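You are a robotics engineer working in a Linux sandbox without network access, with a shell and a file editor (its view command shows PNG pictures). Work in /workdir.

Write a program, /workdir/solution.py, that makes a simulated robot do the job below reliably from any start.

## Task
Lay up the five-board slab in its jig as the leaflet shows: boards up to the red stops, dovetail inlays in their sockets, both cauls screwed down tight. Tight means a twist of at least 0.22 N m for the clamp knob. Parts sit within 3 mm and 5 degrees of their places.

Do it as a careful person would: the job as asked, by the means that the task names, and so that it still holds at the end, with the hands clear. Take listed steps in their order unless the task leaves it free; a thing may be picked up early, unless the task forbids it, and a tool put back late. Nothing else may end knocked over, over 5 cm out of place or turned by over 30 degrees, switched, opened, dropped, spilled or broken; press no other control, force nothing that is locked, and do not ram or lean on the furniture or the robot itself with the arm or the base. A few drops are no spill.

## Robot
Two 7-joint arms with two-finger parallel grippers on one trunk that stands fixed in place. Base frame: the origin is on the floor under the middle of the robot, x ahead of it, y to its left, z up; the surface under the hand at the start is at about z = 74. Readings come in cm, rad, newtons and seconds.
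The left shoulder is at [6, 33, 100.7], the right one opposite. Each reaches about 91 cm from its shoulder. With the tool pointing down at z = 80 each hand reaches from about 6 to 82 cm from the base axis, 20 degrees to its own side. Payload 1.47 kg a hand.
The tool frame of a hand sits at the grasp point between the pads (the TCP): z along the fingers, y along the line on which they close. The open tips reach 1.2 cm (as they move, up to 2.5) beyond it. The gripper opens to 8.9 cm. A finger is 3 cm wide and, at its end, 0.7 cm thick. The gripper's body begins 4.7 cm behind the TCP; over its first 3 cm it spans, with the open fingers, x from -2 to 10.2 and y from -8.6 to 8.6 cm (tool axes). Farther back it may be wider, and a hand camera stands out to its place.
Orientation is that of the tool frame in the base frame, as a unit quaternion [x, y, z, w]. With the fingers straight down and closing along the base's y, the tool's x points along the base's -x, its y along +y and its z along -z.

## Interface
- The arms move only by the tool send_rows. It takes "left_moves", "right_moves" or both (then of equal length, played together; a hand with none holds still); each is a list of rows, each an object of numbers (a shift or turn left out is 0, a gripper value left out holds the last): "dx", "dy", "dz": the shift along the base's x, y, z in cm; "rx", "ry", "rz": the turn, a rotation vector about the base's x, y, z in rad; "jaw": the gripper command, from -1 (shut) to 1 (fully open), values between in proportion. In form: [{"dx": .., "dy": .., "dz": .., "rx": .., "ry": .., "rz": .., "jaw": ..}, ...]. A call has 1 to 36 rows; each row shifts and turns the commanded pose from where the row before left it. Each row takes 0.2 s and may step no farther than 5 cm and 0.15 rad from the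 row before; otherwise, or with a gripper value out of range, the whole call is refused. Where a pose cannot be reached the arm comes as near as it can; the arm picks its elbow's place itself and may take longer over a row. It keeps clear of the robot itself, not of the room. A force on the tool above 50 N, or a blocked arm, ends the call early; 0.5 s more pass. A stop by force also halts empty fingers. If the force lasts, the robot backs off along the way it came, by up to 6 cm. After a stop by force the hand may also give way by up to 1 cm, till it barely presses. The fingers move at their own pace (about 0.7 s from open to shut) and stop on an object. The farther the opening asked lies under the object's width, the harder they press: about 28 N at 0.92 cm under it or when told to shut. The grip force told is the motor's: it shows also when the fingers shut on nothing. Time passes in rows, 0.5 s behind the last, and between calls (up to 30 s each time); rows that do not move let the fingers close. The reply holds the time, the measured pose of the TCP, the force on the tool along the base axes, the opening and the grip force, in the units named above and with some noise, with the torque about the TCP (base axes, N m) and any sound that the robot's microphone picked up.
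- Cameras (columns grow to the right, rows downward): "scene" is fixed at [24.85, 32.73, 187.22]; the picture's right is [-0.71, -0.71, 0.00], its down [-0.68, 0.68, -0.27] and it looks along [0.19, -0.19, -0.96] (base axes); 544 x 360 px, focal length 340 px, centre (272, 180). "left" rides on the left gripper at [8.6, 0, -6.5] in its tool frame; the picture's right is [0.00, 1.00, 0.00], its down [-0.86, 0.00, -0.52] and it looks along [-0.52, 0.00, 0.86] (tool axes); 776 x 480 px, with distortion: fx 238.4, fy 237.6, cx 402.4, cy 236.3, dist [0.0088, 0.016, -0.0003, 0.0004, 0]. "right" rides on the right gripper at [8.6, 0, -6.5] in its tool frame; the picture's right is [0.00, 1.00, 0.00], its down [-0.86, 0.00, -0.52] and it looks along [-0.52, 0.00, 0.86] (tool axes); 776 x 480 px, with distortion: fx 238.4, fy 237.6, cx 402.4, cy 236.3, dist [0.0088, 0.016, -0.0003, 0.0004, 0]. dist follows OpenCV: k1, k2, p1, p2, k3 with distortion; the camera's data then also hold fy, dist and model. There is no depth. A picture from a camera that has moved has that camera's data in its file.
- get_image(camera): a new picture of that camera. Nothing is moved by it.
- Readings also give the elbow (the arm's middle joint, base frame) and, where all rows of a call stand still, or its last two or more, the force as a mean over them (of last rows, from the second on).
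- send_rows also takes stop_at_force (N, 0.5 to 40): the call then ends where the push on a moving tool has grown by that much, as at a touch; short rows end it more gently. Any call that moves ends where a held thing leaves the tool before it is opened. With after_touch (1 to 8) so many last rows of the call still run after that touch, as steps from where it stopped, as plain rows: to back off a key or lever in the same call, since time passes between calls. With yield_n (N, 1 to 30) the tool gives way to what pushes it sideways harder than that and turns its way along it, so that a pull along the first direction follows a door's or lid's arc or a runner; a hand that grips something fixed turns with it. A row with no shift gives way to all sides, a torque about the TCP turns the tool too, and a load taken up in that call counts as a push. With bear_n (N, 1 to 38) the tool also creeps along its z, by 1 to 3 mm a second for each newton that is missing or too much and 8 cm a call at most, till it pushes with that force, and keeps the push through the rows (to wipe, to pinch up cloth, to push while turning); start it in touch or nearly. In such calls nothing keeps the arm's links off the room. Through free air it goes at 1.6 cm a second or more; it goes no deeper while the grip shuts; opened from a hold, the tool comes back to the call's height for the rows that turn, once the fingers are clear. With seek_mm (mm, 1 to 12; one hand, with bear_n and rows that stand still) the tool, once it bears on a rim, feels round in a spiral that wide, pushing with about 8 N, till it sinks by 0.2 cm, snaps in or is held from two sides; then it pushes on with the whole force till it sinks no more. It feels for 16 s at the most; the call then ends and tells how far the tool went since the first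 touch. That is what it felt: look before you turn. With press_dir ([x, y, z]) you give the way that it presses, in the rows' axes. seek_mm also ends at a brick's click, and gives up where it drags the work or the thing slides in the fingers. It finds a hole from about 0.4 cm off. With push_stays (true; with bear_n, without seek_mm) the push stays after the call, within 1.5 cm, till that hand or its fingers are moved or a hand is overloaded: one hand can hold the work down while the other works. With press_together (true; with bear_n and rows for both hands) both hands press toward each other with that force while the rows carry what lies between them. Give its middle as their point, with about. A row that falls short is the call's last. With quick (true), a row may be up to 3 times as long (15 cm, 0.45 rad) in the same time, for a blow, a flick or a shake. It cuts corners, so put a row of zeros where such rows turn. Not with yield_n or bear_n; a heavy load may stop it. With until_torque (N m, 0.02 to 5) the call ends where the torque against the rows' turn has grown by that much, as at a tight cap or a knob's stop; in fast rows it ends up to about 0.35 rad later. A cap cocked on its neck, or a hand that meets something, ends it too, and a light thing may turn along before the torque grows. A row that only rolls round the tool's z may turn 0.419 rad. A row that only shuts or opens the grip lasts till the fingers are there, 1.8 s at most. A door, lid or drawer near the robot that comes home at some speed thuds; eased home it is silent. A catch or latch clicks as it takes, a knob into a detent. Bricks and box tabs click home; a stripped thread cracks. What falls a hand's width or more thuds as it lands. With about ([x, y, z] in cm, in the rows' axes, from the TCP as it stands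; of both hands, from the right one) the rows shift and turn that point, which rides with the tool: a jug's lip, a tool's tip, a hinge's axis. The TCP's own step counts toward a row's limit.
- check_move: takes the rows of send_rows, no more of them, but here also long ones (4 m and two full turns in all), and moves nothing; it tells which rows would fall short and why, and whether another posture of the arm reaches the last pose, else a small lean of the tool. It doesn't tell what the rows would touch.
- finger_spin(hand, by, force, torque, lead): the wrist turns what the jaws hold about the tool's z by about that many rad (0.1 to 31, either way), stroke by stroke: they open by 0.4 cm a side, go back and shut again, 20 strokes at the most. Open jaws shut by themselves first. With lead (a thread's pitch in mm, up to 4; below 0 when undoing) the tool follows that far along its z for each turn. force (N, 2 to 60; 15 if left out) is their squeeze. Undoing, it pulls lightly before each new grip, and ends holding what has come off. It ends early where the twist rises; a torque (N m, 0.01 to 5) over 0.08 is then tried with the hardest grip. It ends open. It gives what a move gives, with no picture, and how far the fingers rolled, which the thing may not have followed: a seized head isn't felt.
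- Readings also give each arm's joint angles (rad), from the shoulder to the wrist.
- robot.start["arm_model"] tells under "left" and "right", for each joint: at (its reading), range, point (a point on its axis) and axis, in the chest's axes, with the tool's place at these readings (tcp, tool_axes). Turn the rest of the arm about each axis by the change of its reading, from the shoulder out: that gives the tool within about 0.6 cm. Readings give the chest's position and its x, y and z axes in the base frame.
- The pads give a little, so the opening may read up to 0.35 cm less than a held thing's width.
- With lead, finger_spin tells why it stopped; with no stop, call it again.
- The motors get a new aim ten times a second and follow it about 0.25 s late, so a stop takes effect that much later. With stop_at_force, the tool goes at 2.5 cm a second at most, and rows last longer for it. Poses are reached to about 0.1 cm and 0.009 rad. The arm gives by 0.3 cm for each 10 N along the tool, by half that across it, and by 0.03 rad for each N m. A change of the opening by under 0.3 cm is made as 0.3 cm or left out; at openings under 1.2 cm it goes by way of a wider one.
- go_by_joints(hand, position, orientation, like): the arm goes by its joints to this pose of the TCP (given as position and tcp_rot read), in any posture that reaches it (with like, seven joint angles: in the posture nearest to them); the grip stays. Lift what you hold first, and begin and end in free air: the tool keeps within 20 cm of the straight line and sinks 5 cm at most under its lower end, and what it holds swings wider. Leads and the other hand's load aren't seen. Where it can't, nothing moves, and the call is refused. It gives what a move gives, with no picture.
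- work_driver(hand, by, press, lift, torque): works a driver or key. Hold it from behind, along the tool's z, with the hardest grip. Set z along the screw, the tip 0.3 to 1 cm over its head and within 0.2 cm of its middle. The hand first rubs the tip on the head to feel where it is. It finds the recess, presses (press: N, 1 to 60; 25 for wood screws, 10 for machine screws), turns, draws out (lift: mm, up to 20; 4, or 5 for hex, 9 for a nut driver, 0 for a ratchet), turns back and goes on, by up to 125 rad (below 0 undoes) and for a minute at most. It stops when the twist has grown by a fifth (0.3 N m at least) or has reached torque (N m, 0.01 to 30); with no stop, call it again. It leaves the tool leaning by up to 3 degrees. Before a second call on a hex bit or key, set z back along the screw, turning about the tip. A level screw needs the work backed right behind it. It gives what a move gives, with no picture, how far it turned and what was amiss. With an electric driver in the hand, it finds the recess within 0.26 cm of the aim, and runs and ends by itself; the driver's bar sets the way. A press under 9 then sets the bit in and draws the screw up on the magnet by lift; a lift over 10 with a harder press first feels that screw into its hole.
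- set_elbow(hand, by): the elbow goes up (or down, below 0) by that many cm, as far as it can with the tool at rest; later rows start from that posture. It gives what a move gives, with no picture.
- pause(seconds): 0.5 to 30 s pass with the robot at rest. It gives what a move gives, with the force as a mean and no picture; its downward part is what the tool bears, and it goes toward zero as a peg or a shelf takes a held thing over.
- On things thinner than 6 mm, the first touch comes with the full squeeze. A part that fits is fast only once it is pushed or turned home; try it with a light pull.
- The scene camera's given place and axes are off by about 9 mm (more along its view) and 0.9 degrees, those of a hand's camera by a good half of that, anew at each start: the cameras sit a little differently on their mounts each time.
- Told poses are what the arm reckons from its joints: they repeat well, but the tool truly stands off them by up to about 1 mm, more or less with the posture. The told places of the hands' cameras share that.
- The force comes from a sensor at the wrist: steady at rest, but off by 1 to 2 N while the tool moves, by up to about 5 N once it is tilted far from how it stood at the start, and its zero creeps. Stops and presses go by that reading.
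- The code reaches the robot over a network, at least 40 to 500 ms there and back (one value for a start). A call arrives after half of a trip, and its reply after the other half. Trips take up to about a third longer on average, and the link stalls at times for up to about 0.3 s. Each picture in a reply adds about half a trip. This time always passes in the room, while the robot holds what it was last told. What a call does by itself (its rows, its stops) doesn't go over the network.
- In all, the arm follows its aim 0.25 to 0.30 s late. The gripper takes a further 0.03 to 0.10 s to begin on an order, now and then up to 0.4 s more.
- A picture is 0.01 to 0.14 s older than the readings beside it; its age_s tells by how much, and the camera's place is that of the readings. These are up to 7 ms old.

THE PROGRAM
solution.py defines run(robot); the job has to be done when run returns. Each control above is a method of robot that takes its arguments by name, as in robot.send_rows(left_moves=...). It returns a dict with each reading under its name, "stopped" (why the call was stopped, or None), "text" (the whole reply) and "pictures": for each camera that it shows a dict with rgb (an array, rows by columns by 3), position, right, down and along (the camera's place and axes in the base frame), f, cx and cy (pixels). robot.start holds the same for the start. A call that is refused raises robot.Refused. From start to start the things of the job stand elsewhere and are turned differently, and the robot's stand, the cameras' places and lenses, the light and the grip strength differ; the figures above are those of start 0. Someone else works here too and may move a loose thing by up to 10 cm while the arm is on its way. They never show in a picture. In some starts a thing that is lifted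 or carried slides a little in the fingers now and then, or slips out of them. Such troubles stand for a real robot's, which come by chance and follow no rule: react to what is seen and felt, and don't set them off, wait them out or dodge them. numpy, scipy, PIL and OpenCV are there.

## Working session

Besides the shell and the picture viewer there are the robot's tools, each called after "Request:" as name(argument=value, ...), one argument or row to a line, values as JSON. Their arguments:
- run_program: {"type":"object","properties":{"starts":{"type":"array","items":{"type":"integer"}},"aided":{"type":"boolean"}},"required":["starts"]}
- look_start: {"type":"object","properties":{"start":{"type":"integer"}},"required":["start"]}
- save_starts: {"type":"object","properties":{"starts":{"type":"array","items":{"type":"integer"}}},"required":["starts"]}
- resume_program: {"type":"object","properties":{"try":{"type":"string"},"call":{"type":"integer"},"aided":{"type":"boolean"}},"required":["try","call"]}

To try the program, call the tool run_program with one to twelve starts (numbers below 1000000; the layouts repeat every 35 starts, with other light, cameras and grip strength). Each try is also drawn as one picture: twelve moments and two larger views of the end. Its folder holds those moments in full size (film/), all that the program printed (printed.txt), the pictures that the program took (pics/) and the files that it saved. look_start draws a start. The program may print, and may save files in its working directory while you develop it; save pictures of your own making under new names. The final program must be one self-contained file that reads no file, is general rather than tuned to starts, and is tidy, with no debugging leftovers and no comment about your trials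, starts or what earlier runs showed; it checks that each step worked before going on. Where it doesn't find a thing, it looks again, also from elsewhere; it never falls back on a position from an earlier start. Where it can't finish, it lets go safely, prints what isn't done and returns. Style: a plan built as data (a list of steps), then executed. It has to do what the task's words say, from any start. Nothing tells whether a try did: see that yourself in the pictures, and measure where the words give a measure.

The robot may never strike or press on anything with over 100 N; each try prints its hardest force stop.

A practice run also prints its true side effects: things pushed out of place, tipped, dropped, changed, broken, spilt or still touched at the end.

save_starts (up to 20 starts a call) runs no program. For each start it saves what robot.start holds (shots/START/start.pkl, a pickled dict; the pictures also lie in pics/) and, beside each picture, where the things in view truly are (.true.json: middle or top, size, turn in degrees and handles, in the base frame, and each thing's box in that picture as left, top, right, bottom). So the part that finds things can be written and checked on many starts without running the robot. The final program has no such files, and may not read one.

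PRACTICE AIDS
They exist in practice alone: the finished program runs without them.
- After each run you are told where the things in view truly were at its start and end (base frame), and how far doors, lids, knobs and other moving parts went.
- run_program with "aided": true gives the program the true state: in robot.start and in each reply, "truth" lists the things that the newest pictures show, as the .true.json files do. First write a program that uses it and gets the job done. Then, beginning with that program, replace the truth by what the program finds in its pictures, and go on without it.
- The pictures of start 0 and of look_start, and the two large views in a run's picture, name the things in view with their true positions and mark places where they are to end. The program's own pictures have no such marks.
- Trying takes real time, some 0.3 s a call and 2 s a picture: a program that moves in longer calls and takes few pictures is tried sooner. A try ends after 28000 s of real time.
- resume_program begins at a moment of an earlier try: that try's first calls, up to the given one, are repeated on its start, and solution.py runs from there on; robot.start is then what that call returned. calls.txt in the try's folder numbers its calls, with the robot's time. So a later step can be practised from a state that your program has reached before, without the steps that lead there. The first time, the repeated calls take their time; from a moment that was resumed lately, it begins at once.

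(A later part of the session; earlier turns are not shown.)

```bash
cd /workdir && cat dev/log.sh dev/res.sh dev/resv.sh dev/build.sh dev/lv.py dev/ed.py; cat dev/src/z_debug.py
```

```text
#!/bin/bash
# log.sh run from_step to_step  (full)   |  log.sh run s (summary)
d=$(ls -d /workdir/runs/$1* | head -1)
if [ "$2" = s ]; then grep -v '^  #' $d/log.txt | grep -v '^    fit' | grep -v 'fit_near' | grep -v 'detect [a-z ]* $' | cut -c1-${3:-200}
elif [ "$2" = c ]; then awk -v a=$3 -v b=$4 '/^  #/{n=substr($1,2)+0} n>=a&&n<=b' $d/log.txt | grep -v 'fit_near' | grep -v 'detect [a-z ]* $' | sed 's/ q [-0-9. ]*/ /; s/send_r //; s/ t[0-9.]* / /' | cut -c1-${5:-170}
else awk -v a=$2 -v b=$3 '/^== STEP/{n=$3} n>=a&&n<=b' $d/log.txt | grep -v 'fit_near' | grep -v 'detect [a-z ]* $' | sed 's/ q [-0-9. ]*/ /; s/send_r //; s/ t[0-9.]* / /' | cut -c1-170; fi
#!/bin/bash
# res.sh run step [extra]: build for resuming
d=$(ls -d /workdir/runs/$1* | head -1); f=$d/state$2.txt
/workdir/dev/build.sh "RESUME=$(cat $f)
$3"; python3 -c "
import numpy as np
print('$d', 'call', eval(open('$f').read())['n'])"
#!/bin/bash
# resv.sh run picture_call step [extra]: build for resuming right after a picture
d=$(ls -d /workdir/runs/$1* | head -1)
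st=$(python3 -c "
import pickle
s=pickle.load(open('$d/v%04d.pkl'%$2,'rb'))['state'];s['step']=$3;s['n']=$2-1;print(repr(s))")
/workdir/dev/build.sh "RESUME=$st
$4"; echo resume at call $(($2-1))
#!/bin/bash
# build.sh [final | "extra python lines"]
cd /workdir
if [ "$1" = final ]; then cat dev/src/[a-y]_*.py > solution.py; else cat dev/src/[a-z]_*.py > solution.py; echo "$1" >> solution.py; fi
python3 -m py_compile solution.py
# load saved views
import pickle,time,sys,glob,os
os.chdir('/workdir')
_src=''.join(open(f).read() for f in sorted(glob.glob('/workdir/dev/src/[a-y]_*.py')))
exec(compile(_src,'/tmp/all.py','exec')); open('/tmp/all.py','w').write(_src)
sys.path.insert(0,'/workdir/dev')
from mont import mont
from stats import truth
np.set_printoptions(suppress=True, precision=2, linewidth=200)
_K = {k.name: k for k in [*STOCK, JIG, LEAFLET]}
def _dec(v):
    t, x = v
    return Thing(**{k: _dec(y) for k, y in x.items()}) if t == 'T' else _K[x] if t == 'K' else np.array(x) if t == 'A' else x
def P(T):
    e = Rotation.from_matrix(T[:3, :3]).as_euler('ZYX', degrees=True)
    return '(%.2f %.2f %.2f|%.1f %.1f %.1f)' % (*T[:3, 3], e[0], e[1], wrap(e[2], 180) if abs(e[2]) > 135 else e[2])
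def rundir(r):
    return r if os.path.isdir(str(r)) else sorted(glob.glob(f'/workdir/runs/{r}*' if isinstance(r,str) else f'/workdir/runs/{r:03d}*'))[0]
def lv(run,n,mount='saved'):
    d=pickle.load(open(f'{rundir(run)}/v{n:04d}.pkl','rb'));pic=dict(d['pic']);pic['rgb']=cv2.imdecode(pic['rgb'],1)
    st=d['state'];a={k:_dec(v) for k,v in st['arms'][d['hand']=='right'].items()}
    v=View(pic,d['tool'],d['opening'],a['mount'] if isinstance(mount,str) else mount,a['bench_tint'])
    v.arm=a;v.things=[_dec(t) for t in st['things']];v.jig=_dec(st['jig']);v.truth=d['truth'];v.name=d['hand'];v.opening=d['opening']
    return v
def draw(v,items=(),crop=None,scale=1):
    im=np.ascontiguousarray(v.rgb.astype(np.uint8)[...,::-1])
    x0=y0=0
    if crop: x0,y0,x1,y1=crop; im=im[y0:y1,x0:x1]
    im=cv2.resize(im,None,fx=scale,fy=scale,interpolation=cv2.INTER_CUBIC)
    for k,(shape,pose) in enumerate(items):
        pts=apply(pose,shape.points);pts=pts[~shape.hides(pose,pts,v.eye,-0.02)];pts=pts[v.sees(pts)]
        for p in (v.project(pts)-[x0,y0]+0.5)*scale-0.5: cv2.circle(im,(int(round(p[0])),int(round(p[1]))),1 if scale>1 else 0,[(0,255,0),(255,0,255),(255,255,0),(0,0,255)][k%4],-1)
    return im
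def show(ims,cols=2,scale=1,labels=None): mont(ims,'/workdir/view/m.png',cols,scale,labels)
class _R:
    class Refused(Exception): pass
    def __init__(s,n=0): s.start=pickle.load(open(f'/workdir/shots/{n}/start.pkl','rb'))
def joiner(run,step):
    s=eval(open(f'{rundir(run)}/state{step}.txt').read()) if not isinstance(run,dict) else run
    j=Joiner(_R());j.bench.jig = _dec(s['jig']); j.bench.things = [_dec(t) for t in s['things']]; j.parked = {getattr(j, n) for n in s['parked']}
    for a, d in zip(j.arms, s['arms']):
        for k, v in d.items(): setattr(a, k, _dec(v))
    return j
def pics(run): return [int(os.path.basename(f)[1:5]) for f in sorted(glob.glob(rundir(run)+'/v*.pkl'))]
import re
def sub(f,a,b,n=1):
    p='/workdir/dev/src/'+{'a':'a_shapes','b':'b_vision','c':'c_arm','d':'d_bench','e':'e_job','z':'z_debug'}.get(f,f)+'.py';s=open(p).read()
    assert s.count(a)>=1 and (n==0 or s.count(a)==n),(s.count(a),a); open(p,'w').write(s.replace(a,b))
def fn(f,name,new):
    """replace a whole def (method or function)"""
    p='/workdir/dev/src/'+{'a':'a_shapes','b':'b_vision','c':'c_arm','d':'d_bench','e':'e_job','z':'z_debug'}.get(f,f)+'.py';L=open(p).read().split('\n')
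    idx=[i for i,l in enumerate(L) if re.match(r'\s*def '+name+r'\(',l)];assert len(idx)==1,(name,idx);i=idx[0]
    ind=len(L[i])-len(L[i].lstrip());j=i+1
    while j<len(L) and (not L[j].strip() or len(L[j])-len(L[j].lstrip())>ind): j+=1
    k=j
    while not L[k-1].strip(): k-=1
    L[i:k if new.strip() else j]=new.strip('\n').split('\n') if new.strip() else [];open(p,'w').write('\n'.join(L))


# ======== DEV ONLY
import warnings; warnings.simplefilter('ignore', UserWarning)
import time as _t, pickle as _pk, base64 as _b64, zlib as _z, traceback as _tb
np.set_printoptions(suppress=True, precision=2, linewidth=200)
_log = open('log.txt', 'w'); _n = [0]; _J = [None]; _pics = [0]; _off = [0]
def L(*a): print(*a, file=_log, flush=True)
def P(T):
    e = Rotation.from_matrix(T[:3, :3]).as_euler('ZYX', degrees=True)
    return '(%.2f %.2f %.2f|%.1f %.1f %.1f)' % (*T[:3, 3], e[0], e[1], wrap(e[2], 180) if abs(e[2]) > 135 else e[2])
_call = Link.call
def _c(self, control, **a):
    _n[0] += 1
    r = _call(self, control, **a)
    h = a.get('hand') or a.get('camera') or ('left' if 'left_moves' in a else 'right')
    if 'clock' in r:
        ex = {k: v for k, v in r.items() if not k.startswith(('left', 'right', 'chest', 'stopped ')) and k not in ('text', 'clock', 'pictures', 'truth') and v is not None}
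        L(f'  #{_n[0]} t{r["clock"]} {control[:6]} {h[0]}', len(a.get(h + '_moves', [])), *[f'{k[:7]}={v}' for k, v in a.items() if not k.endswith('moves') and k not in ('hand', 'like', 'position', 'orientation', 'about')], P(getattr(_J[0], h).tool), 'F', r.get(h + '_mean force', r[h + '_force']), 'Tz', r[h + '_wrist_torque'][2], 'w', r[h + '_gripper_width'], 'q', ' '.join('%.1f' % q for q in r[h + '_joint angles']), str(ex).replace('the force on the tool changed by as much as was asked; the commanded pose now lies on the row\'s line, as far along as the tool got', 'touch') if ex else '')
        arm = getattr(_J[0], h)
        if arm.load and r.get('truth'):
            k = arm.load.kind; c = apply(arm.tool @ arm.load_pose, [0, 0, k.size[2] / 2])
            t = min(r['truth'], key=lambda t: np.linalg.norm(t['centre'] - c)); d = (t['centre'] - c) @ arm.tool[:3, :3]
            last, _off[0] = _off[0], d
            if np.linalg.norm(d) < 6 and (np.linalg.norm(d) > 0.3 or t['tilt'] > 2) and np.linalg.norm(d - last) > 0.2: L('    TRUE load off (tool axes)', d, 'tilt', t['tilt'], 'yaw', t['yaw'], t['name'])
    elif control == 'get_image':
        _pics[0] += 1; arm = getattr(_J[0], h)
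        L(f'  #{_n[0]} PIC {h}')
        pic = dict(r['pictures'][h]); pic['rgb'] = cv2.imencode('.png', pic['rgb'])[1]
        _pk.dump(dict(pic=pic, tool=arm.tool, opening=arm.opening, hand=h, state=_state(_J[0]), truth=r.get('truth')), open(f'v{_n[0]:04d}.pkl', 'wb'))
    return r
Link.call = _c
def _wrap(cls, name, fmt):
    f = getattr(cls, name) if cls else globals()[name]
    def g(*a, **k):
        r = f(*a, **k); L(' >', name, fmt(r, *a, **k)); return r
    setattr(cls, name, g) if cls else globals().__setitem__(name, g)
_fit = fit_edges
def fit_edges(view, shape, pose, *a, **k):
    import sys
    r = _fit(view, shape, pose, *a, **k); who = sys._getframe(1).f_code.co_name
    if who not in ('measure', 'find_jig', 'find_leaflet', 'observe', '<genexpr>', 'locate', 'remeasure', 'fit_near'):
        d = twist_between(pose, r.pose); L('    fit', who, 'seen %.2f sup %.2f' % (r.seen, r.support), d[:3], np.degrees(d[3:]).round(1))
    return r
_wrap(None, 'solve_mount', lambda r, *a: f'{P(r[0])} jig {P(r[1])} misfit {r[2]:.2f} sup {[round(float(f.support),2) for _, f in a[0]]}')
_wrap(None, 'detect', lambda r, v, k, *a: k.name + ' ' + ' '.join(P(f.pose) + '%.2f' % f.support for f in r))
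_wrap(Joiner, 'inspect_load', lambda r, s, arm, *a: P(arm.load_pose))
_wrap(Joiner, 'measure_boards', lambda r, *a: str(r.round(2).tolist()))
def _true(kind, at, r=14):
    return [(t['name'][:5], t['centre'], t['yaw'], t['tilt']) for t in _J[0].link.readings.get('truth', []) if kind.name.split()[0] in t['name'] and np.linalg.norm(t['centre'][:2] - at[:2]) < r]
_wrap(Joiner, 'look_round', lambda r, s, k, spot, half, m: f'{k.name} {spot} {half} views {len(r[0])} -> ' + (f'{Thing(k, r[1].pose).middle} {P(r[1].pose)} slant {slant(r[1].pose):.0f} sup {r[1].support:.2f}' if r[1] else 'None') + f' TRUE {_true(k, spot, 2 * half)}')
_wrap(Bench, 'lose', lambda r, s, t: f'{t.kind.name} {P(t.pose)} by {__import__("sys")._getframe(2).f_code.co_name} TRUE {_true(t.kind, t.middle, 11)}')
_wrap(Bench, 'relay', lambda r, s, arms, t, g: f'{t.kind.name} ' + (f'{r[0].name} slant {slant(t.pose):.0f} {slant(r[2]):.0f} {slant(r[3]):.0f} from {P(t.pose @ r[1].tool)} to {P(r[2] @ r[1].tool)}' if r else 'None'))
_wrap(Joiner, 'turn_knob', lambda r, s, k, most, rate, q: f'{most} {q} tight {r} {_true(KNOB, k.middle, 3)}')
_wrap(Joiner, 'slide_clear', lambda r, *a: r)
_wrap(Joiner, 'drag_nearer', lambda r, *a: r)
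_wrap(None, 'find_leaflet', lambda r, *a: r and f'{P(r.pose)} {r.support:.2f}')
_rem = Bench.remeasure
def _r(self, view, thing):
    r = _rem(self, view, thing); L('    fit re-' + __import__('sys')._getframe(1).f_code.co_name, thing.kind.name, 'seen %.2f sup %.2f col %.2f' % (r.seen, r.support, colour_match(view, thing.kind, r.pose, self.others(thing))), twist_between(thing.pose, r.pose)[:2]); return r
Bench.remeasure = _r
_wrap(Joiner, 'pick', lambda r, s, arm, th, g: f'{arm.name} {th.kind.name} {P(th.pose)} grip {P(g.tool)} exact {g.exact} load {P(arm.load_pose)}')
_wrap(Joiner, 'release', lambda r, s, *a: f'{r.kind.name} in jig {P(inverse(s.bench.jig) @ r.pose)}')
_K = {k.name: k for k in [*STOCK, JIG, LEAFLET]}
def _enc(v):
    if isinstance(v, Thing): return ('T', {k: _enc(x) for k, x in vars(v).items() if k != 'grips_tried'})
    if isinstance(v, Kind): return ('K', v.name)
    if isinstance(v, np.ndarray): return ('A', v.tolist())
    return ('V', v)
def _dec(v):
    t, x = v
    return Thing(**{k: _dec(y) for k, y in x.items()}) if t == 'T' else _K[x] if t == 'K' else np.array(x) if t == 'A' else x
def _state(j):
    return dict(n=_n[0], jig=_enc(j.bench.jig), things=[_enc(t) for t in j.bench.things], parked=[a.name for a in j.parked],
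                arms=[{k: _enc(getattr(a, k)) for k in ('aim', 'mount', 'jig', 'bench_tint', 'load', 'load_pose', 'taken_at')} for a in j.arms])
def _restore(j, s):
    _n[0] = s['n']; j.bench.jig = _dec(s['jig']); j.bench.things = [_dec(t) for t in s['things']]; j.parked = {getattr(j, n) for n in s['parked']}
    for a, d in zip(j.arms, s['arms']):
        for k, v in d.items(): setattr(a, k, _dec(v))
CHAOS = {}
_dice = np.random.default_rng()
_follow = Arm.follow
def _f(self, poses, **o):
    if self.load and len(poses) > 9 and not o and not _J[0].upset and _dice.random() < CHAOS.get(self.load.kind.name.split()[-1], 0) / (1 + self.load.failures):
        n = int(_dice.integers(6, min(len(poses), 36))); rows = self.rows(poses[:n])
        rows[-4]['jaw'] = 2 * (self.opening + 0.8) / MAX_OPENING - 1
        L('CHAOS'); self.send(rows); self.aim = self.tool; self.dropped = True
        raise Trouble('CHAOS')
    return _follow(self, poses, **o)
Arm.follow = _f
RESUME = None
LOST = []
EXPERIMENT = None
UNTIL = None
ATTEMPTS = CONTINUE = None
_perform = perform
def perform(joiner, step):
    i = [s.what for s in make_plan()].index(step.what)
    if _J[0] is None:
        _J[0] = joiner
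        if RESUME: _restore(joiner, RESUME)
        joiner.bench.lost += [Thing(k, pose_at(x, y, 75)) for k, x, y in LOST]
        if EXPERIMENT: EXPERIMENT(joiner); raise KeyboardInterrupt
    if RESUME and i < RESUME['step']: return True
    open(f'state{i}.txt', 'w').write(repr({**_state(joiner), 'step': i}))
    L(f'== STEP {i} {step.what} after call {_n[0]} cpu {_t.process_time():.0f}')
    if UNTIL is not None and i >= UNTIL: raise KeyboardInterrupt
    if ATTEMPTS: step.attempts = ATTEMPTS
    return _perform(joiner, step) or (CONTINUE and 'inlay' in step.what)
_run = run
def print(*a, file=None, **k):
    import builtins
    if file or not CHAOS or a[0].startswith(('The', 'Not', 'Trace')) or 'Error' in a[0]: builtins.print(*(a if file else [a[0][:60] if a[0].startswith('Not') else a[0]]), file=file, **k)
    if file is None: L('!!', f'#{_n[0]}', *a)
def run(robot):
    t = _t.time()
    try: _run(robot)
    except KeyboardInterrupt: pass
    except Exception: print(_tb.format_exc()[-700:])
    open('state_end.txt', 'w').write(repr({**_state(_J[0]), 'step': 0}))
    L('real %.0f s, cpu %.0f, pics %d' % (_t.time() - t, _t.process_time(), _pics[0]))
```

```bash
cd /workdir && cat dev/src/e_job.py | sed -n 1,420p
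```

```text
# ---------------------------------------------------------------- the work


def board_place(index):
    return pose_at(STOP_X - (index + 0.5) * BOARD_WIDTH, FENCE_Y - BOARD_LENGTH / 2, RAIL_TOP)


class Joiner:
    """The skills that the plan's steps call on."""

    def __init__(self, robot):
        self.link = Link(robot)
        self.arms = [Arm(self.link, name) for name in SHOULDERS]
        self.left, self.right = self.arms
        self.bench = Bench()
        self.parked = set()
        self.upset = False

    # ---- getting about and looking

    def park(self, arm):
        if arm not in self.parked:
            yaw = np.clip(wrap(heading(arm.aim)), -90, 90)
            self.bench.travel(arm, tool_pose([40, arm.side * 58, self.bench.level + 28], yaw))
            self.parked.add(arm)
            if arm.contortion > 0.6:
                arm.tidy()

    def go(self, arm, target):
        """Travel with one arm, with the other out of its way."""
        self.park(self.left if arm is self.right else self.right)
        if arm.contortion > 1 and not arm.load:
            self.park(arm)
        self.parked.discard(arm)
        self.bench.travel(arm, target)

    def look(self, arms, points, yaws=None):
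        """A picture of the points, by the first of the arms that can take one."""
        for arm in arms:
            turns = yaws or sorted(range(-135, 181, 45), key=lambda yaw: abs(wrap(yaw - heading(arm.aim))))
            viewpoint = self.bench.viewpoint(arm, points, turns)
            if viewpoint is not None:
                self.go(arm, viewpoint)
                arm.jaws(MAX_OPENING)
                return arm.picture()
        raise OutOfSight("no camera can be brought to see the place")

    def area(self, x0, x1, y0, y1, z=0.0):
        return apply(self.bench.jig, prism(rectangle(x0, x1, y0, y1), z, z))

    def nearest_arms(self, point):
        return sorted(self.arms, key=lambda arm: np.linalg.norm(point - arm.shoulder) + 15 * (arm in self.parked))

    def find_fixtures(self):
        """Find the jig and the leaflet's stand, roughly, from high up."""
        for x, y in product((44, 36), (14, 26, 2)):
            self.go(self.left, tool_pose([x, y, BENCH_Z + 38], 90))
            view = self.left.picture()
            fit = find_jig(view)
            if not fit:
                continue
            jig = Thing(JIG, pose_at(*fit.pose[:2, 3], BENCH_Z, heading(fit.pose)))
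            view.camera = jig.pose @ inverse(fit.pose) @ view.camera
            view.bench_tint = view.common_tints(jig.pose[:3, 3], 19, [jig])[0]
            leaflet = find_leaflet(view, jig.pose)
            if leaflet:
                self.bench.jig, self.bench.things = jig.pose, [jig, Thing(LEAFLET, leaflet.pose)]
                return
        raise Trouble("the jig and its leaflet are not in sight")

    def calibrate(self, name):
        """Find a camera's true mount, and the jig as that arm reckons it, from pictures and a touch on the plate."""
        arm, bench, sightings = getattr(self, name), self.bench, []
        for yaw in arm.side * np.array([90, 0, -90]):
            view = self.look([arm], self.area(-11, 11, -11, 11, 2), [yaw, yaw - 20, yaw + 20, yaw - 40, yaw + 40])
            sightings.append((view, find_jig(view, bench.jig)))
        if not all(fit for _, fit in sightings):
            raise Trouble("the jig is not clear in the pictures")
        touch = bench.jig @ tips_at(-7, 3 * arm.side, PLATE_TOP, 3.0, -90 * arm.side)
        arm.jaws(3.0)
        self.go(arm, raised(touch, 2 * HOVER))
        arm.move(raised(touch, 2))
        if not arm.feel(raised(touch, -2), 3, 0.15):
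            raise Trouble("the jig's plate was not felt")
        arm.follow([raised(arm.aim, -0.1)])
        level = arm.tool[2, 3] - tip_reach(arm.opening) - PLATE_TOP
        arm.move(raised(touch, 2 * HOVER))
        mount, jig, misfit = solve_mount(sightings, level)
        if misfit > 2.5:
            raise Trouble("the pictures of the jig do not agree")
        for fixture in bench.things:
            fixture.pose = jig @ inverse(bench.jig) @ fixture.pose
        arm.mount, arm.jig, bench.jig = mount, jig, jig
        tints = [view.common_tints(jig[:3, 3], 19, bench.things)[0] for view, _ in sightings]
        arm.bench_tint = np.median(tints, axis=0)

    def survey(self, kinds=tuple(STOCK)):
        """Look the bench over, from more and more places, till all parts of these kinds are accounted for."""
        areas = [(-18, 28, 16, 46), (-18, 28, -44, -14), (-18, 28, -60, -34), (-18, 28, 30, 58), (-22, 26, -16, 16),
                 (14, 32, 0, 30), (14, 32, -34, -6), (10, 32, -56, -30), (14, 34, 24, 52),
                 (-20, 4, -38, -14), (-20, 4, -58, -34), (-20, 4, 16, 44), (-6, 16, -44, -16), (-6, 16, 18, 46)]
        for area in areas:
            if not any(self.bench.missing(kind) for kind in kinds):
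                return
            points = self.area(*area)
            middle = points.mean(axis=0)
            with suppress(OutOfSight):
                self.bench.observe(self.look(self.nearest_arms(middle), points), middle, 34)

    def look_round(self, kind, spot, half, least_merit):
        """Look at a patch from three sides for a part that lies anyhow; return the pictures and its fit, if any."""
        middle, views = np.r_[spot[:2], self.bench.level], []
        points = np.array(prism(polygon(half, 8, *spot[:2]), spot[2] - 2, spot[2] + 2))
        for yaws in ((-80, -50, -110, -140), (0, 25, -25), (80, 50, 110, 140)):
            with suppress(OutOfSight):
                views.append(self.look(self.nearest_arms(middle), points, yaws))
        if len(views) < 2:
            return views, None
        return views, locate(views, kind, self.bench.things, middle, half + max(kind.size) / 2, least_merit)

    def hunt(self, kind, near, patches):
        """Search so many patches of the bench, the nearest to a point first, for a stray part."""
        bench = self.bench
        grid = apply(bench.jig, list(product((-9, 8, 24), range(-51, 52, 17), [2.5])))
        spots = sorted([np.r_[near[:2], bench.level + 2.5], *grid], key=lambda spot: np.linalg.norm(spot - near))
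        for spot in spots[:patches]:
            if not bench.missing(kind):
                return
            views, fit = self.look_round(kind, spot, 10, 0.3 if kind.small else 0.42)
            if fit and kind.small:
                fit = self.look_round(kind, Thing(kind, fit.pose).middle, 4, 0.42)[1]
            if fit:
                bench.add(kind, fit.pose)
            for view in views:
                bench.observe(view, spot, 16)

    def find_lost(self):
        for thing in list(self.bench.lost):
            self.hunt(thing.kind, thing.middle, 6)
            self.bench.lost = [other for other in self.bench.lost if other is not thing]

    def loose_parts(self, kind, place):
        """The loose parts of a kind, the handiest for a place first; one that lies on the jig must go first."""
        bench = self.bench
        self.find_lost()
        if not bench.loose(kind):
            self.survey([kind])
        if not bench.loose(kind):
            self.hunt(kind, place[:3, 3], 22)
        things = sorted(bench.loose(kind), key=lambda thing: thing.failures + distance(thing.pose, place) / 100)
        if not things:
            raise Trouble(f"no {kind.name} is in sight")
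        return [thing for thing in things if thing.middle[2] > bench.level + 2 and thing.failures < 4] or things

    def look_closely(self, arm, thing, yaw):
        """Look at a thing and its neighbours, and tell whether it still lies where it was."""
        before = thing.pose
        yaws = [yaw + turn for turn in (0, 30, -30, 60, -60, 90, -90, 180)]
        view = self.look([arm], apply(thing.pose, thing.kind.shape.corners), yaws)
        self.bench.observe(view, before[:3, 3], 16)
        return thing in self.bench.things and distance(before, thing.pose) < 0.7

    # ---- taking and carrying

    def pick(self, arm, thing, grip):
        bench, kind, target = self.bench, thing.kind, thing.pose @ grip.tool
        opening = bench.opening_for(target, grip.width, thing, (*SPARES, 0.6))
        if not opening:
            raise Trouble(f"no room for the fingers at the {kind.name}")
        thing.grips_tried += (grip,)
        arm.jaws(opening)
        self.go(arm, backed(target, HOVER))
        if thing.failures < 3 and not bench.confirms(arm.picture(), thing):  # one hard to make out is left to the feel
            self.miss(thing, f"the {kind.name} is no longer where it was")
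        if arm.feel(target, 5, 0.45) and distance(arm.tool, target) > 0.3:
            self.miss(thing, f"the fingers met something above the {kind.name}")
        arm.jaws(0)
        if arm.opening < 0.6 or (grip.exact and abs(arm.opening - grip.width + 0.1) > 0.4):
            self.miss(thing, f"the fingers missed the {kind.name}")
        offset = twist_between(inverse(grip.tool), inverse(arm.tool) @ thing.pose)
        arm.load, arm.load_pose = thing, twisted(inverse(grip.tool), offset * [1, 0, 1, 0, 1, 0])
        arm.taken_at, arm.dropped = target, False
        bench.things.remove(thing)
        bottom = kind.heights(thing.pose).min() - bench.level
        if arm.feel(raised(target, max(HOVER, (STUD_TOP + 1 - bottom) * (kind is CAUL and bottom > 1))), 12, 0.5):
            arm.feel(target, 4)
            self.miss(self.release(arm), f"the {kind.name} is caught on something")
        if not kind.small:
            self.inspect_load(arm, grip.exact)

    def miss(self, thing, complaint):
        self.bench.lose(thing)
        raise Trouble(complaint)

    def inspect_load(self, arm, exact=True):
        """Measure how the part sits in the fingers now, and return the picture. In an exact grip it cannot roll."""
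        view, kind, tool = arm.picture(), arm.load.kind, arm.tool
        if kind.small:
            spans, slack, lenience = [search_span(y=0.1, z=0.9)], [0.005, 0.005, 0.3, 0.001, 0.001, 0.001], 0.28
        else:
            spans = [search_span(x=0.6 * wide, y=0.2, z=0.5 * wide, pitch=5 * wide) for wide in (0.4, 1, 2)]
            slack = [0.5, 0.1, 0.3, 0.015, 0.15, 0.015] if exact else [0.5, 0.3, 0.3, 0.1, 0.15, 0.1]
            lenience = 0 if exact else 0.12
        fits = [fit_edges([view], kind.shape, tool @ arm.load_pose, span, np.array(slack), axes=tool[:3, :3])
                for span in spans]
        best = max(fits, key=lambda fit: fit.support + 0.04 * (fit is fits[0]))
        if best.support < arm.load.least_support - lenience:
            raise Trouble(f"the {kind.name} is not clear in the fingers")
        slide = twist_between(arm.load_pose, inverse(tool) @ best.pose)
        possible = [0, 0, slide[2] > 0.2, 0, 0, 0] if kind.small else [1, 0, 1, 0, 1, 0]
        arm.load_pose = twisted(arm.load_pose, slide * possible)
        return view

    def carry(self, arm, pose):
        """Bring the load to a pose in free air, whatever it does in the fingers; return the last picture."""
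        for _ in range(4):
            self.go(arm, pose @ inverse(arm.load_pose))
            view = self.inspect_load(arm)
            error = twist_between(arm.tool @ arm.load_pose, pose)
            if np.linalg.norm(error[:3]) < 0.5 and np.linalg.norm(error[3:]) < 0.05:
                return view
        raise Trouble(f"the {arm.load.kind.name} keeps moving in the fingers")

    def release(self, arm, spare=0.9):
        thing, arm.load = arm.load, None
        thing.pose = arm.tool @ arm.load_pose
        self.bench.things.append(thing)
        arm.jaws(arm.opening + spare)
        arm.move(backed(arm.aim, HOVER), pace=2)
        return thing

    def set_down(self, arm, pose):
        """Set the load down exactly, with a new look at it if it touches too soon."""
        for _ in range(3):
            self.carry(arm, raised(pose, 3.2))
            target = pose @ inverse(arm.load_pose)
            arm.feel(raised(target, -0.3), 4)
            if arm.tool[2, 3] - target[2, 3] < 0.5:
                return self.release(arm)
        raise Trouble(f"the {arm.load.kind.name} met something on its way down")

    def set_aside(self, arm, target):
        """Lower the load by feel to where the tool is at about the target, and let go."""
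        self.go(arm, raised(target, HOVER))
        arm.feel(raised(target, -0.8), 4, 0.4)
        return self.release(arm, 1.3)

    def drag_nearer(self, thing):
        """Hook the finger tips behind a long part that is too far to grip, and draw it toward the robot."""
        if thing.kind.small or thing.middle[2] > self.bench.level + 1.5:
            return False
        across = 0 if thing.kind in BOARD_KINDS else 90
        bench, outline = self.bench, apply(thing.pose, thing.kind.shape.points)
        options = product((11, 7, 4), (10, 20, 30, 38, 45, 50), (0, 3, -3), self.arms, (0, 180))
        for pull, tilt, along, arm, side in options:
            frame, slope = thing.pose @ pose_at(yaw=across + side), np.radians(tilt)
            behind = min(thing.kind.size[:2]) / 2 + 0.7 + np.tan(slope) + 1.5 * np.cos(slope)
            hook = frame @ tips_at(behind, along, 1.0 + 1.5 * np.sin(slope), 7.0, 0, tilt)
            drawn = -pull * frame[:3, 0]
            strains = (arm.strain(tool) for tool in (hook, raised(hook, HOVER), shifted(hook, drawn)))
            hand_gaps = (bench.hand_clearance(shifted(hook, share * drawn), 7.0, thing) for share in (0, 0.5, 1))
            if (drawn[0] < 0 and np.isfinite(max(strains)) and min(hand_gaps) > 0.5
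                    and all(bench.clearance(outline + share * drawn, ignore=thing) > room
                            for share, room in ((0.3, 0.3), (0.6, 0.3), (1, 1.8)))):
                if self.look_closely(arm, thing, heading(hook)):
                    arm.jaws(7.0)
                    self.go(arm, raised(hook, HOVER))
                    if not arm.feel(hook, 5):
                        arm.feel(shifted(hook, drawn), 12, 0.5)
                        thing.pose = shifted(thing.pose, drawn * max(0, distance(arm.tool, hook) - 0.8) / pull)
                    arm.move(raised(arm.aim, HOVER))
                return True
        return False

    def slide_clear(self, thing):
        """Press the finger tips on a part that lies too close to others to be gripped, and slide it away from them."""
        slide = self.bench.slide_for(self.nearest_arms(thing.middle), thing)
        if slide:
            arm, press, shift = slide
            arm.jaws(0)
            self.go(arm, raised(press, HOVER))
            if arm.feel(raised(press, -0.8), 4):
                arm.follow([raised(arm.aim, -0.4)])
                arm.feel(shifted(arm.aim, shift), 18, 0.5)
            arm.move(raised(arm.aim, HOVER), pace=2)
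            thing.pose = shifted(thing.pose, (arm.tool - press)[:3, 3] * [1, 1, 0])
            self.bench.lose(thing)
        return bool(slide)

    def regrip(self, thing, goals):
        """Set a part down where, and how, it is better placed for going to a goal; tell whether there is such a way."""
        plan = self.bench.relay(self.arms, thing, goals)
        if plan:
            arm, grip, let_go, rest = plan
            if self.look_closely(arm, thing, heading(thing.pose @ grip.tool)):
                self.pick(arm, thing, grip)
                self.set_aside(arm, let_go @ inverse(arm.load_pose)).pose = rest
                if slant(let_go) > slant(rest) + FLAT:
                    self.bench.lose(thing)
        return bool(plan)

    def fetch(self, kind, place):
        """Take a loose part of the kind in a grip that can bring it to the place; return the arm and the goal."""
        goals = [place @ pose_at(yaw=turn) for turn in np.arange(0, 360, kind.period)]
        for _ in range(12):
            things = self.loose_parts(kind, place)
            plans = [(thing, self.bench.transfer(self.arms, thing, thing.pose, goals)) for thing in things]
            plans = [(plan[0] + thing.failures, thing, *plan[1:]) for thing, plan in plans if plan]
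            if plans:
                _, thing, arm, grip, goal = min(plans, key=lambda plan: plan[0])
                if self.look_closely(arm, thing, heading(thing.pose @ grip.tool)):
                    self.pick(arm, thing, grip)
                    return arm, goal
            elif not (any(self.regrip(thing, goals) for thing in things)
                      or any(self.drag_nearer(thing) or self.slide_clear(thing) for thing in things)):
                self.miss(things[0], f"no way to grip the {kind.name}")
        raise Trouble(f"the {kind.name} could not be brought into a good grip")

    # ---- boards

    def push(self, x, y, direction, travel):
        """Push the boards from a point of their outline (jig frame) along x or y till they are held by the jig."""
        jig, opening = self.bench.jig, 6.0
        back = np.multiply(direction, [2.2, opening / 2 + 1.9, 0])
        way = jig[:3, :3] @ np.array(direction, float)
        for tilt, arm in product((0, 10, 20), sorted(self.arms, key=lambda arm: arm in self.parked)):
            start = jig @ tips_at(x - back[0], y - back[1], 2.4, opening, 0, tilt)
            end = shifted(start, way * (travel + 1.8))
            if all(np.isfinite(arm.strain(tool)) for tool in (raised(start, HOVER), start, end)):
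                if distance(arm.aim, start) > 5 or abs((arm.aim[:3, 3] - start[:3, 3]) @ way) > 0.5:
                    arm.move(raised(arm.aim, max(0, start[2, 3] + HOVER - arm.aim[2, 3])))
                    arm.jaws(opening)
                    self.go(arm, raised(start, HOVER))
                if arm.feel(start, 5, 0.5):
                    raise Trouble("the fingers met something beside the boards")
                held = arm.feel(end, 6, 0.2)
                arm.move(shifted(arm.aim, -1.2 * way), pace=1)
                if not held:
                    raise Trouble("the boards were not felt at the stops")
                return arm
        raise Trouble("the boards are out of reach")

    def look_at_slab(self):
        points = self.area(-10, 12, -13, 14, SLAB_TOP)
        return self.look(self.nearest_arms(points.mean(axis=0)), points)

    def measure_boards(self, boards):
        """Take a picture of the boards on the rails, and tell how far each lies off its place along x and y."""
        bench, view = self.bench, self.look_at_slab()
        jig = fit_edges([view], JIG.shape, bench.jig, search_span(0.5, 0.5, yaw=1), others=bench.things[1:]).pose
        for board in boards:
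            guess = jig @ inverse(bench.jig) @ board.pose
            fit = fit_edges([view], board.kind.shape, guess, search_span(0.6, 0.9, yaw=1.5), others=bench.others(board))
            if fit.support < 0.5:
                self.miss(board, f"the {board.kind.name} is not seen in its place")
            board.pose = bench.jig @ inverse(jig) @ fit.pose
        return np.array([self.offset(board)[:2, 3] for board in boards])

    def offset(self, board):
        """A board's pose in the frame of its place."""
        return inverse(self.bench.jig @ board_place(BOARD_KINDS.index(board.kind))) @ board.pose

    def laid_boards(self):
        return [thing for kind in BOARD_KINDS for thing in self.bench.things if thing.kind is kind and thing.placed]

    def lay_board(self, index):
        """Set a board on the rails with room for the fingers, then slide it up to those before it."""
        kind, place = BOARD_KINDS[index], board_place(index)
        if index:
            self.lay_board(index - 1)
        if any(board.kind is kind for board in self.laid_boards()):
            return
        landing = self.bench.jig @ place @ pose_at(-2.1, -0.5)
        board = self.loose_parts(kind, landing)[0]
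        x, y, z, *turn = twist_between(np.eye(4), self.offset(board))
        if x > 0.5 or not -3 < y < 0.3 or abs(z) > 0.25 or np.hypot(*turn[:2]) > 0.03 or abs(turn[2]) > 0.2:
            board = self.set_down(*self.fetch(kind, landing))
            x, y = self.offset(board)[:2, 3]
        self.push(place[0, 3] + x - BOARD_WIDTH / 2, 0, (1, 0, 0), -x)
        board.pose = self.bench.jig @ place @ pose_at(0, y)
        if abs(self.measure_boards([*self.laid_boards(), board])[-1, 0]) > 0.3:
            raise Trouble("the board is not up to the stops")
        board.placed = True

    def square_boards(self, most_step):
        """Push every board against the fence and all against the stops; see that their ends are flush to a step."""
        self.lay_board(len(BOARDS) - 1)
        boards = self.laid_boards()
        for index, board in enumerate(boards):
            gap = max(0.3, 0.1 - self.offset(board)[1, 3])
            self.push(board_place(index)[0, 3], FENCE_Y - BOARD_LENGTH - gap, (0, 1, 0), gap)
            board.pose = self.bench.jig @ board_place(index)
        self.push(STOP_X - len(BOARDS) * BOARD_WIDTH - 0.3, 0, (1, 0, 0), 0.3)
        errors = self.measure_boards(boards)
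        if abs(errors).max() > 0.25 or abs(np.diff(errors[:, 1])).max() > most_step:
            raise Trouble("the boards are not flush")

    # ---- inlays

    def take_aim(self, arm, over):
        """Bring the load over its place, after a look down on that; return the picture and the load as it hung then."""
        tool = over @ inverse(arm.load_pose)
        shifts = [-back * tool[:3, 0] * [1, 1, 0] for back in ((6, 3, 0) if arm.load.kind.small else (0,))]
        shift = next((shift for shift in shifts if np.isfinite(arm.strain(shifted(tool, shift)))), shifts[-1])
        view = self.carry(arm, shifted(over, shift))
        load = Thing(arm.load.kind, arm.tool @ arm.load_pose)
        arm.move(over @ inverse(arm.load_pose))
        return view, load

    def work_in(self, arm, rim, spots, probe, depth):
        """Lower the load from its pose at a rim to a depth under that, feeling round where its given spots catch."""
        def sunk():
            return rim[2, 3] - apply(arm.tool @ arm.load_pose, spots)[:, 2].max()

        for trial in range(20):
            aside = np.sqrt(trial / 19) * np.array([0.32 * np.cos(2.4 * trial), 0.2 * np.sin(2.4 * trial), 0])
            tool = shifted(rim, apply(pose_at(yaw=heading(arm.aim)), aside)) @ inverse(arm.load_pose)
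            arm.move(raised(tool, 0.3), pace=1)
            arm.settle(raised(tool, 0.3), apply(arm.load_pose, spots), 0.04 * len(spots))
            arm.follow(arm.route([raised(arm.aim, tool[2, 3] - probe - arm.aim[2, 3])], 0.2))
```

```bash
cd /workdir && dev/log.sh 026_start164 s 220 | grep -n -i -E 'pink|STEP [3-9] |measure_b|!!' | head -50
```

```text
7:== STEP 3 find the parts after call 35 cpu 5
11: > detect pink board (78.87 18.16 73.96|13.1 -0.0 -0.0)0.64
16:== STEP 4 lay the brown board after call 45 cpu 11
18:!! #53 lay the brown board: the brown board is no longer where it was
24: > measure_boards [[-0.02, -0.61]]
25:== STEP 5 lay the red board after call 96 cpu 25
30: > measure_boards [[-0.04, -0.61], [-0.07, -0.73]]
31:== STEP 6 lay the cream board after call 126 cpu 26
36: > measure_boards [[-0.05, -0.6], [-0.06, -0.73], [-0.03, -0.65]]
37:== STEP 7 lay the pink board after call 154 cpu 28
39: > pick left pink board (78.82 17.89 73.99|13.1 -0.0 -0.0) grip (-0.00 0.79 2.94|-90.0 -20.0 0.0) exact True load (-0.57 -0.00 2.91|-90.0 0.0 20.4)
41: > release pink board in jig (-5.41 -0.63 3.02|-0.1 -0.1 -0.0)
42: > measure_boards [[-0.04, -0.59], [-0.06, -0.72], [-0.01, -0.64], [0.01, -0.8]]
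43:== STEP 8 lay the grey board after call 182 cpu 29
48: > measure_boards [[-0.05, -0.59], [-0.06, -0.72], [-0.01, -0.64], [0.0, -0.8], [-0.03, -0.51]]
49:== STEP 9 push the boards up to the stops after call 210 cpu 31
50: > measure_boards [[-0.06, 0.0], [-0.04, 0.0], [0.01, 0.0], [0.04, 0.2], [-0.0, -0.0]]
51:!! #238 push the boards up to the stops: the boards are not flush
52: > measure_boards [[-0.05, 0.0], [-0.03, -0.01], [0.02, 0.0], [0.05, 0.2], [0.0, -0.01]]
53:!! #267 push the boards up to the stops: the boards are not flush
54: > measure_boards [[-0.04, -0.0], [-0.03, -0.01], [0.01, 0.0], [0.04, 0.21], [0.02, -0.0]]
55:!! #296 push the boards up to the stops: the boards are not flush
56: > measure_boards [[-0.04, -0.0], [-0.04, -0.01], [0.01, 0.0], [0.04, 0.19], [0.0, -0.01]]
57:!! #325 push the boards up to the stops: the boards are not flush
58: > lose pink board (57.14 -4.97 76.91|-0.2 0.0 0.0) by miss TRUE [('pink ', [57.2, -5.0, 78.0], 90.0, 0)]
59:!! #354 push the boards up to the stops: the pink board is not seen in its place
60: > look_round pink board [57.14 -4.97 76.46] 10 views 3 -> [57.12 -5.   77.88] (57.12 -5.00 76.88|179.5 -0.1 0.1) slant 0 sup 0.85 TRUE [('pink ', [57.2, -5.0, 78.0], 90.0, 0)]
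61: > relay pink board None
63: > lose pink board (57.20 -17.08 76.88|179.6 -0.0 0.1) by slide_clear TRUE [('pink ', [57.2, -11.6, 77.7], 90.0, 7)]
65: > look_round pink board [ 57.2  -17.08  76.46] 10 views 3 -> [ 57.12 -11.46  77.91] (57.13 -11.49 78.91|179.1 -0.6 -1.3) slant 179 sup 0.53 TRUE [('pink ', [57.2, -11.6, 77.7], 90.0, 7)]
66: > relay pink board None
68: > lose pink board (56.94 -23.51 78.91|179.1 -0.6 -1.3) by slide_clear TRUE []
70: > look_round pink board [ 56.93 -23.49  76.46] 10 views 3 -> None TRUE [('pink ', [57.2, -11.7, 77.7], 90.0, 7)]
71: > look_round pink board [ 51.38 -21.95  76.46] 10 views 3 -> [ 57.14 -11.77  77.64] (57.14 -11.89 76.64|179.9 -0.1 7.0) slant 7 sup 0.82 TRUE [('pink ', [57.2, -11.7, 77.7], 90.0, 7)]
72: > relay pink board left slant 7 0 0 from (57.14 -11.75 81.67|-90.1 0.0 0.0) to (53.56 25.55 79.01|-90.2 6.9 0.1)
73: > lose pink board (57.22 -11.74 76.62|-179.7 -0.1 6.8) by miss TRUE [('pink ', [57.2, -11.7, 77.7], 90.0, 7)]
74:!! #414 push the boards up to the stops: the fingers missed the pink board
75: > look_round pink board [ 57.22 -11.62  76.46] 10 views 3 -> [ 57.21 -11.71  77.72] (57.21 -11.83 76.73|-179.8 -0.3 6.9) slant 7 sup 0.85 TRUE [('pink ', [57.2, -11.7, 77.7], 90.0, 7)]
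76: > relay pink board left slant 7 0 0 from (57.22 -11.72 81.76|-89.7 0.0 0.0) to (53.55 25.55 79.01|-90.2 6.9 0.3)
77: > lose pink board (57.22 -11.76 76.69|-179.7 -0.3 6.8) by miss TRUE [('pink ', [57.2, -11.7, 77.7], 90.0, 7)]
78:!! #435 push the boards up to the stops: the fingers missed the pink board
79: > look_round pink board [ 57.23 -11.65  76.46] 10 views 3 -> [ 57.21 -11.71  77.74] (57.21 -11.83 76.74|-179.7 -0.1 6.9) slant 7 sup 0.86 TRUE [('pink ', [57.2, -11.7, 77.7], 90.0, 7)]
80: > relay pink board left slant 7 0 0 from (57.22 -11.73 81.79|-89.7 0.0 0.0) to (53.56 25.55 79.00|-90.2 6.9 0.1)
81: > lose pink board (57.22 -11.77 76.71|-179.7 -0.1 6.8) by miss TRUE [('pink ', [57.2, -11.7, 77.7], 90.0, 7)]
82:!! #456 push the boards up to the stops: the fingers missed the pink board
83: > look_round pink board [ 57.22 -11.65  76.46] 10 views 3 -> [ 57.13 -12.48  77.99] (57.18 -12.48 78.99|179.8 -2.8 0.2) slant 177 sup 0.45 TRUE [('pink ', [57.2, -11.7, 77.7], 90.0, 7)]
84: > relay pink board None
86: > lose pink board (57.12 -20.48 78.99|179.8 -2.8 0.2) by slide_clear TRUE [('pink ', [57.1, -11.8, 77.7], 90.0, 7)]
88: > look_round pink board [ 57.07 -20.48  76.46] 10 views 3 -> [ 57.23 -11.82  78.22] (57.25 -11.81 79.22|0.1 1.2 -0.5) slant 179 sup 0.58 TRUE [('pink ', [57.1, -11.8, 77.7], 90.0, 7)]
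89: > relay pink board None
```

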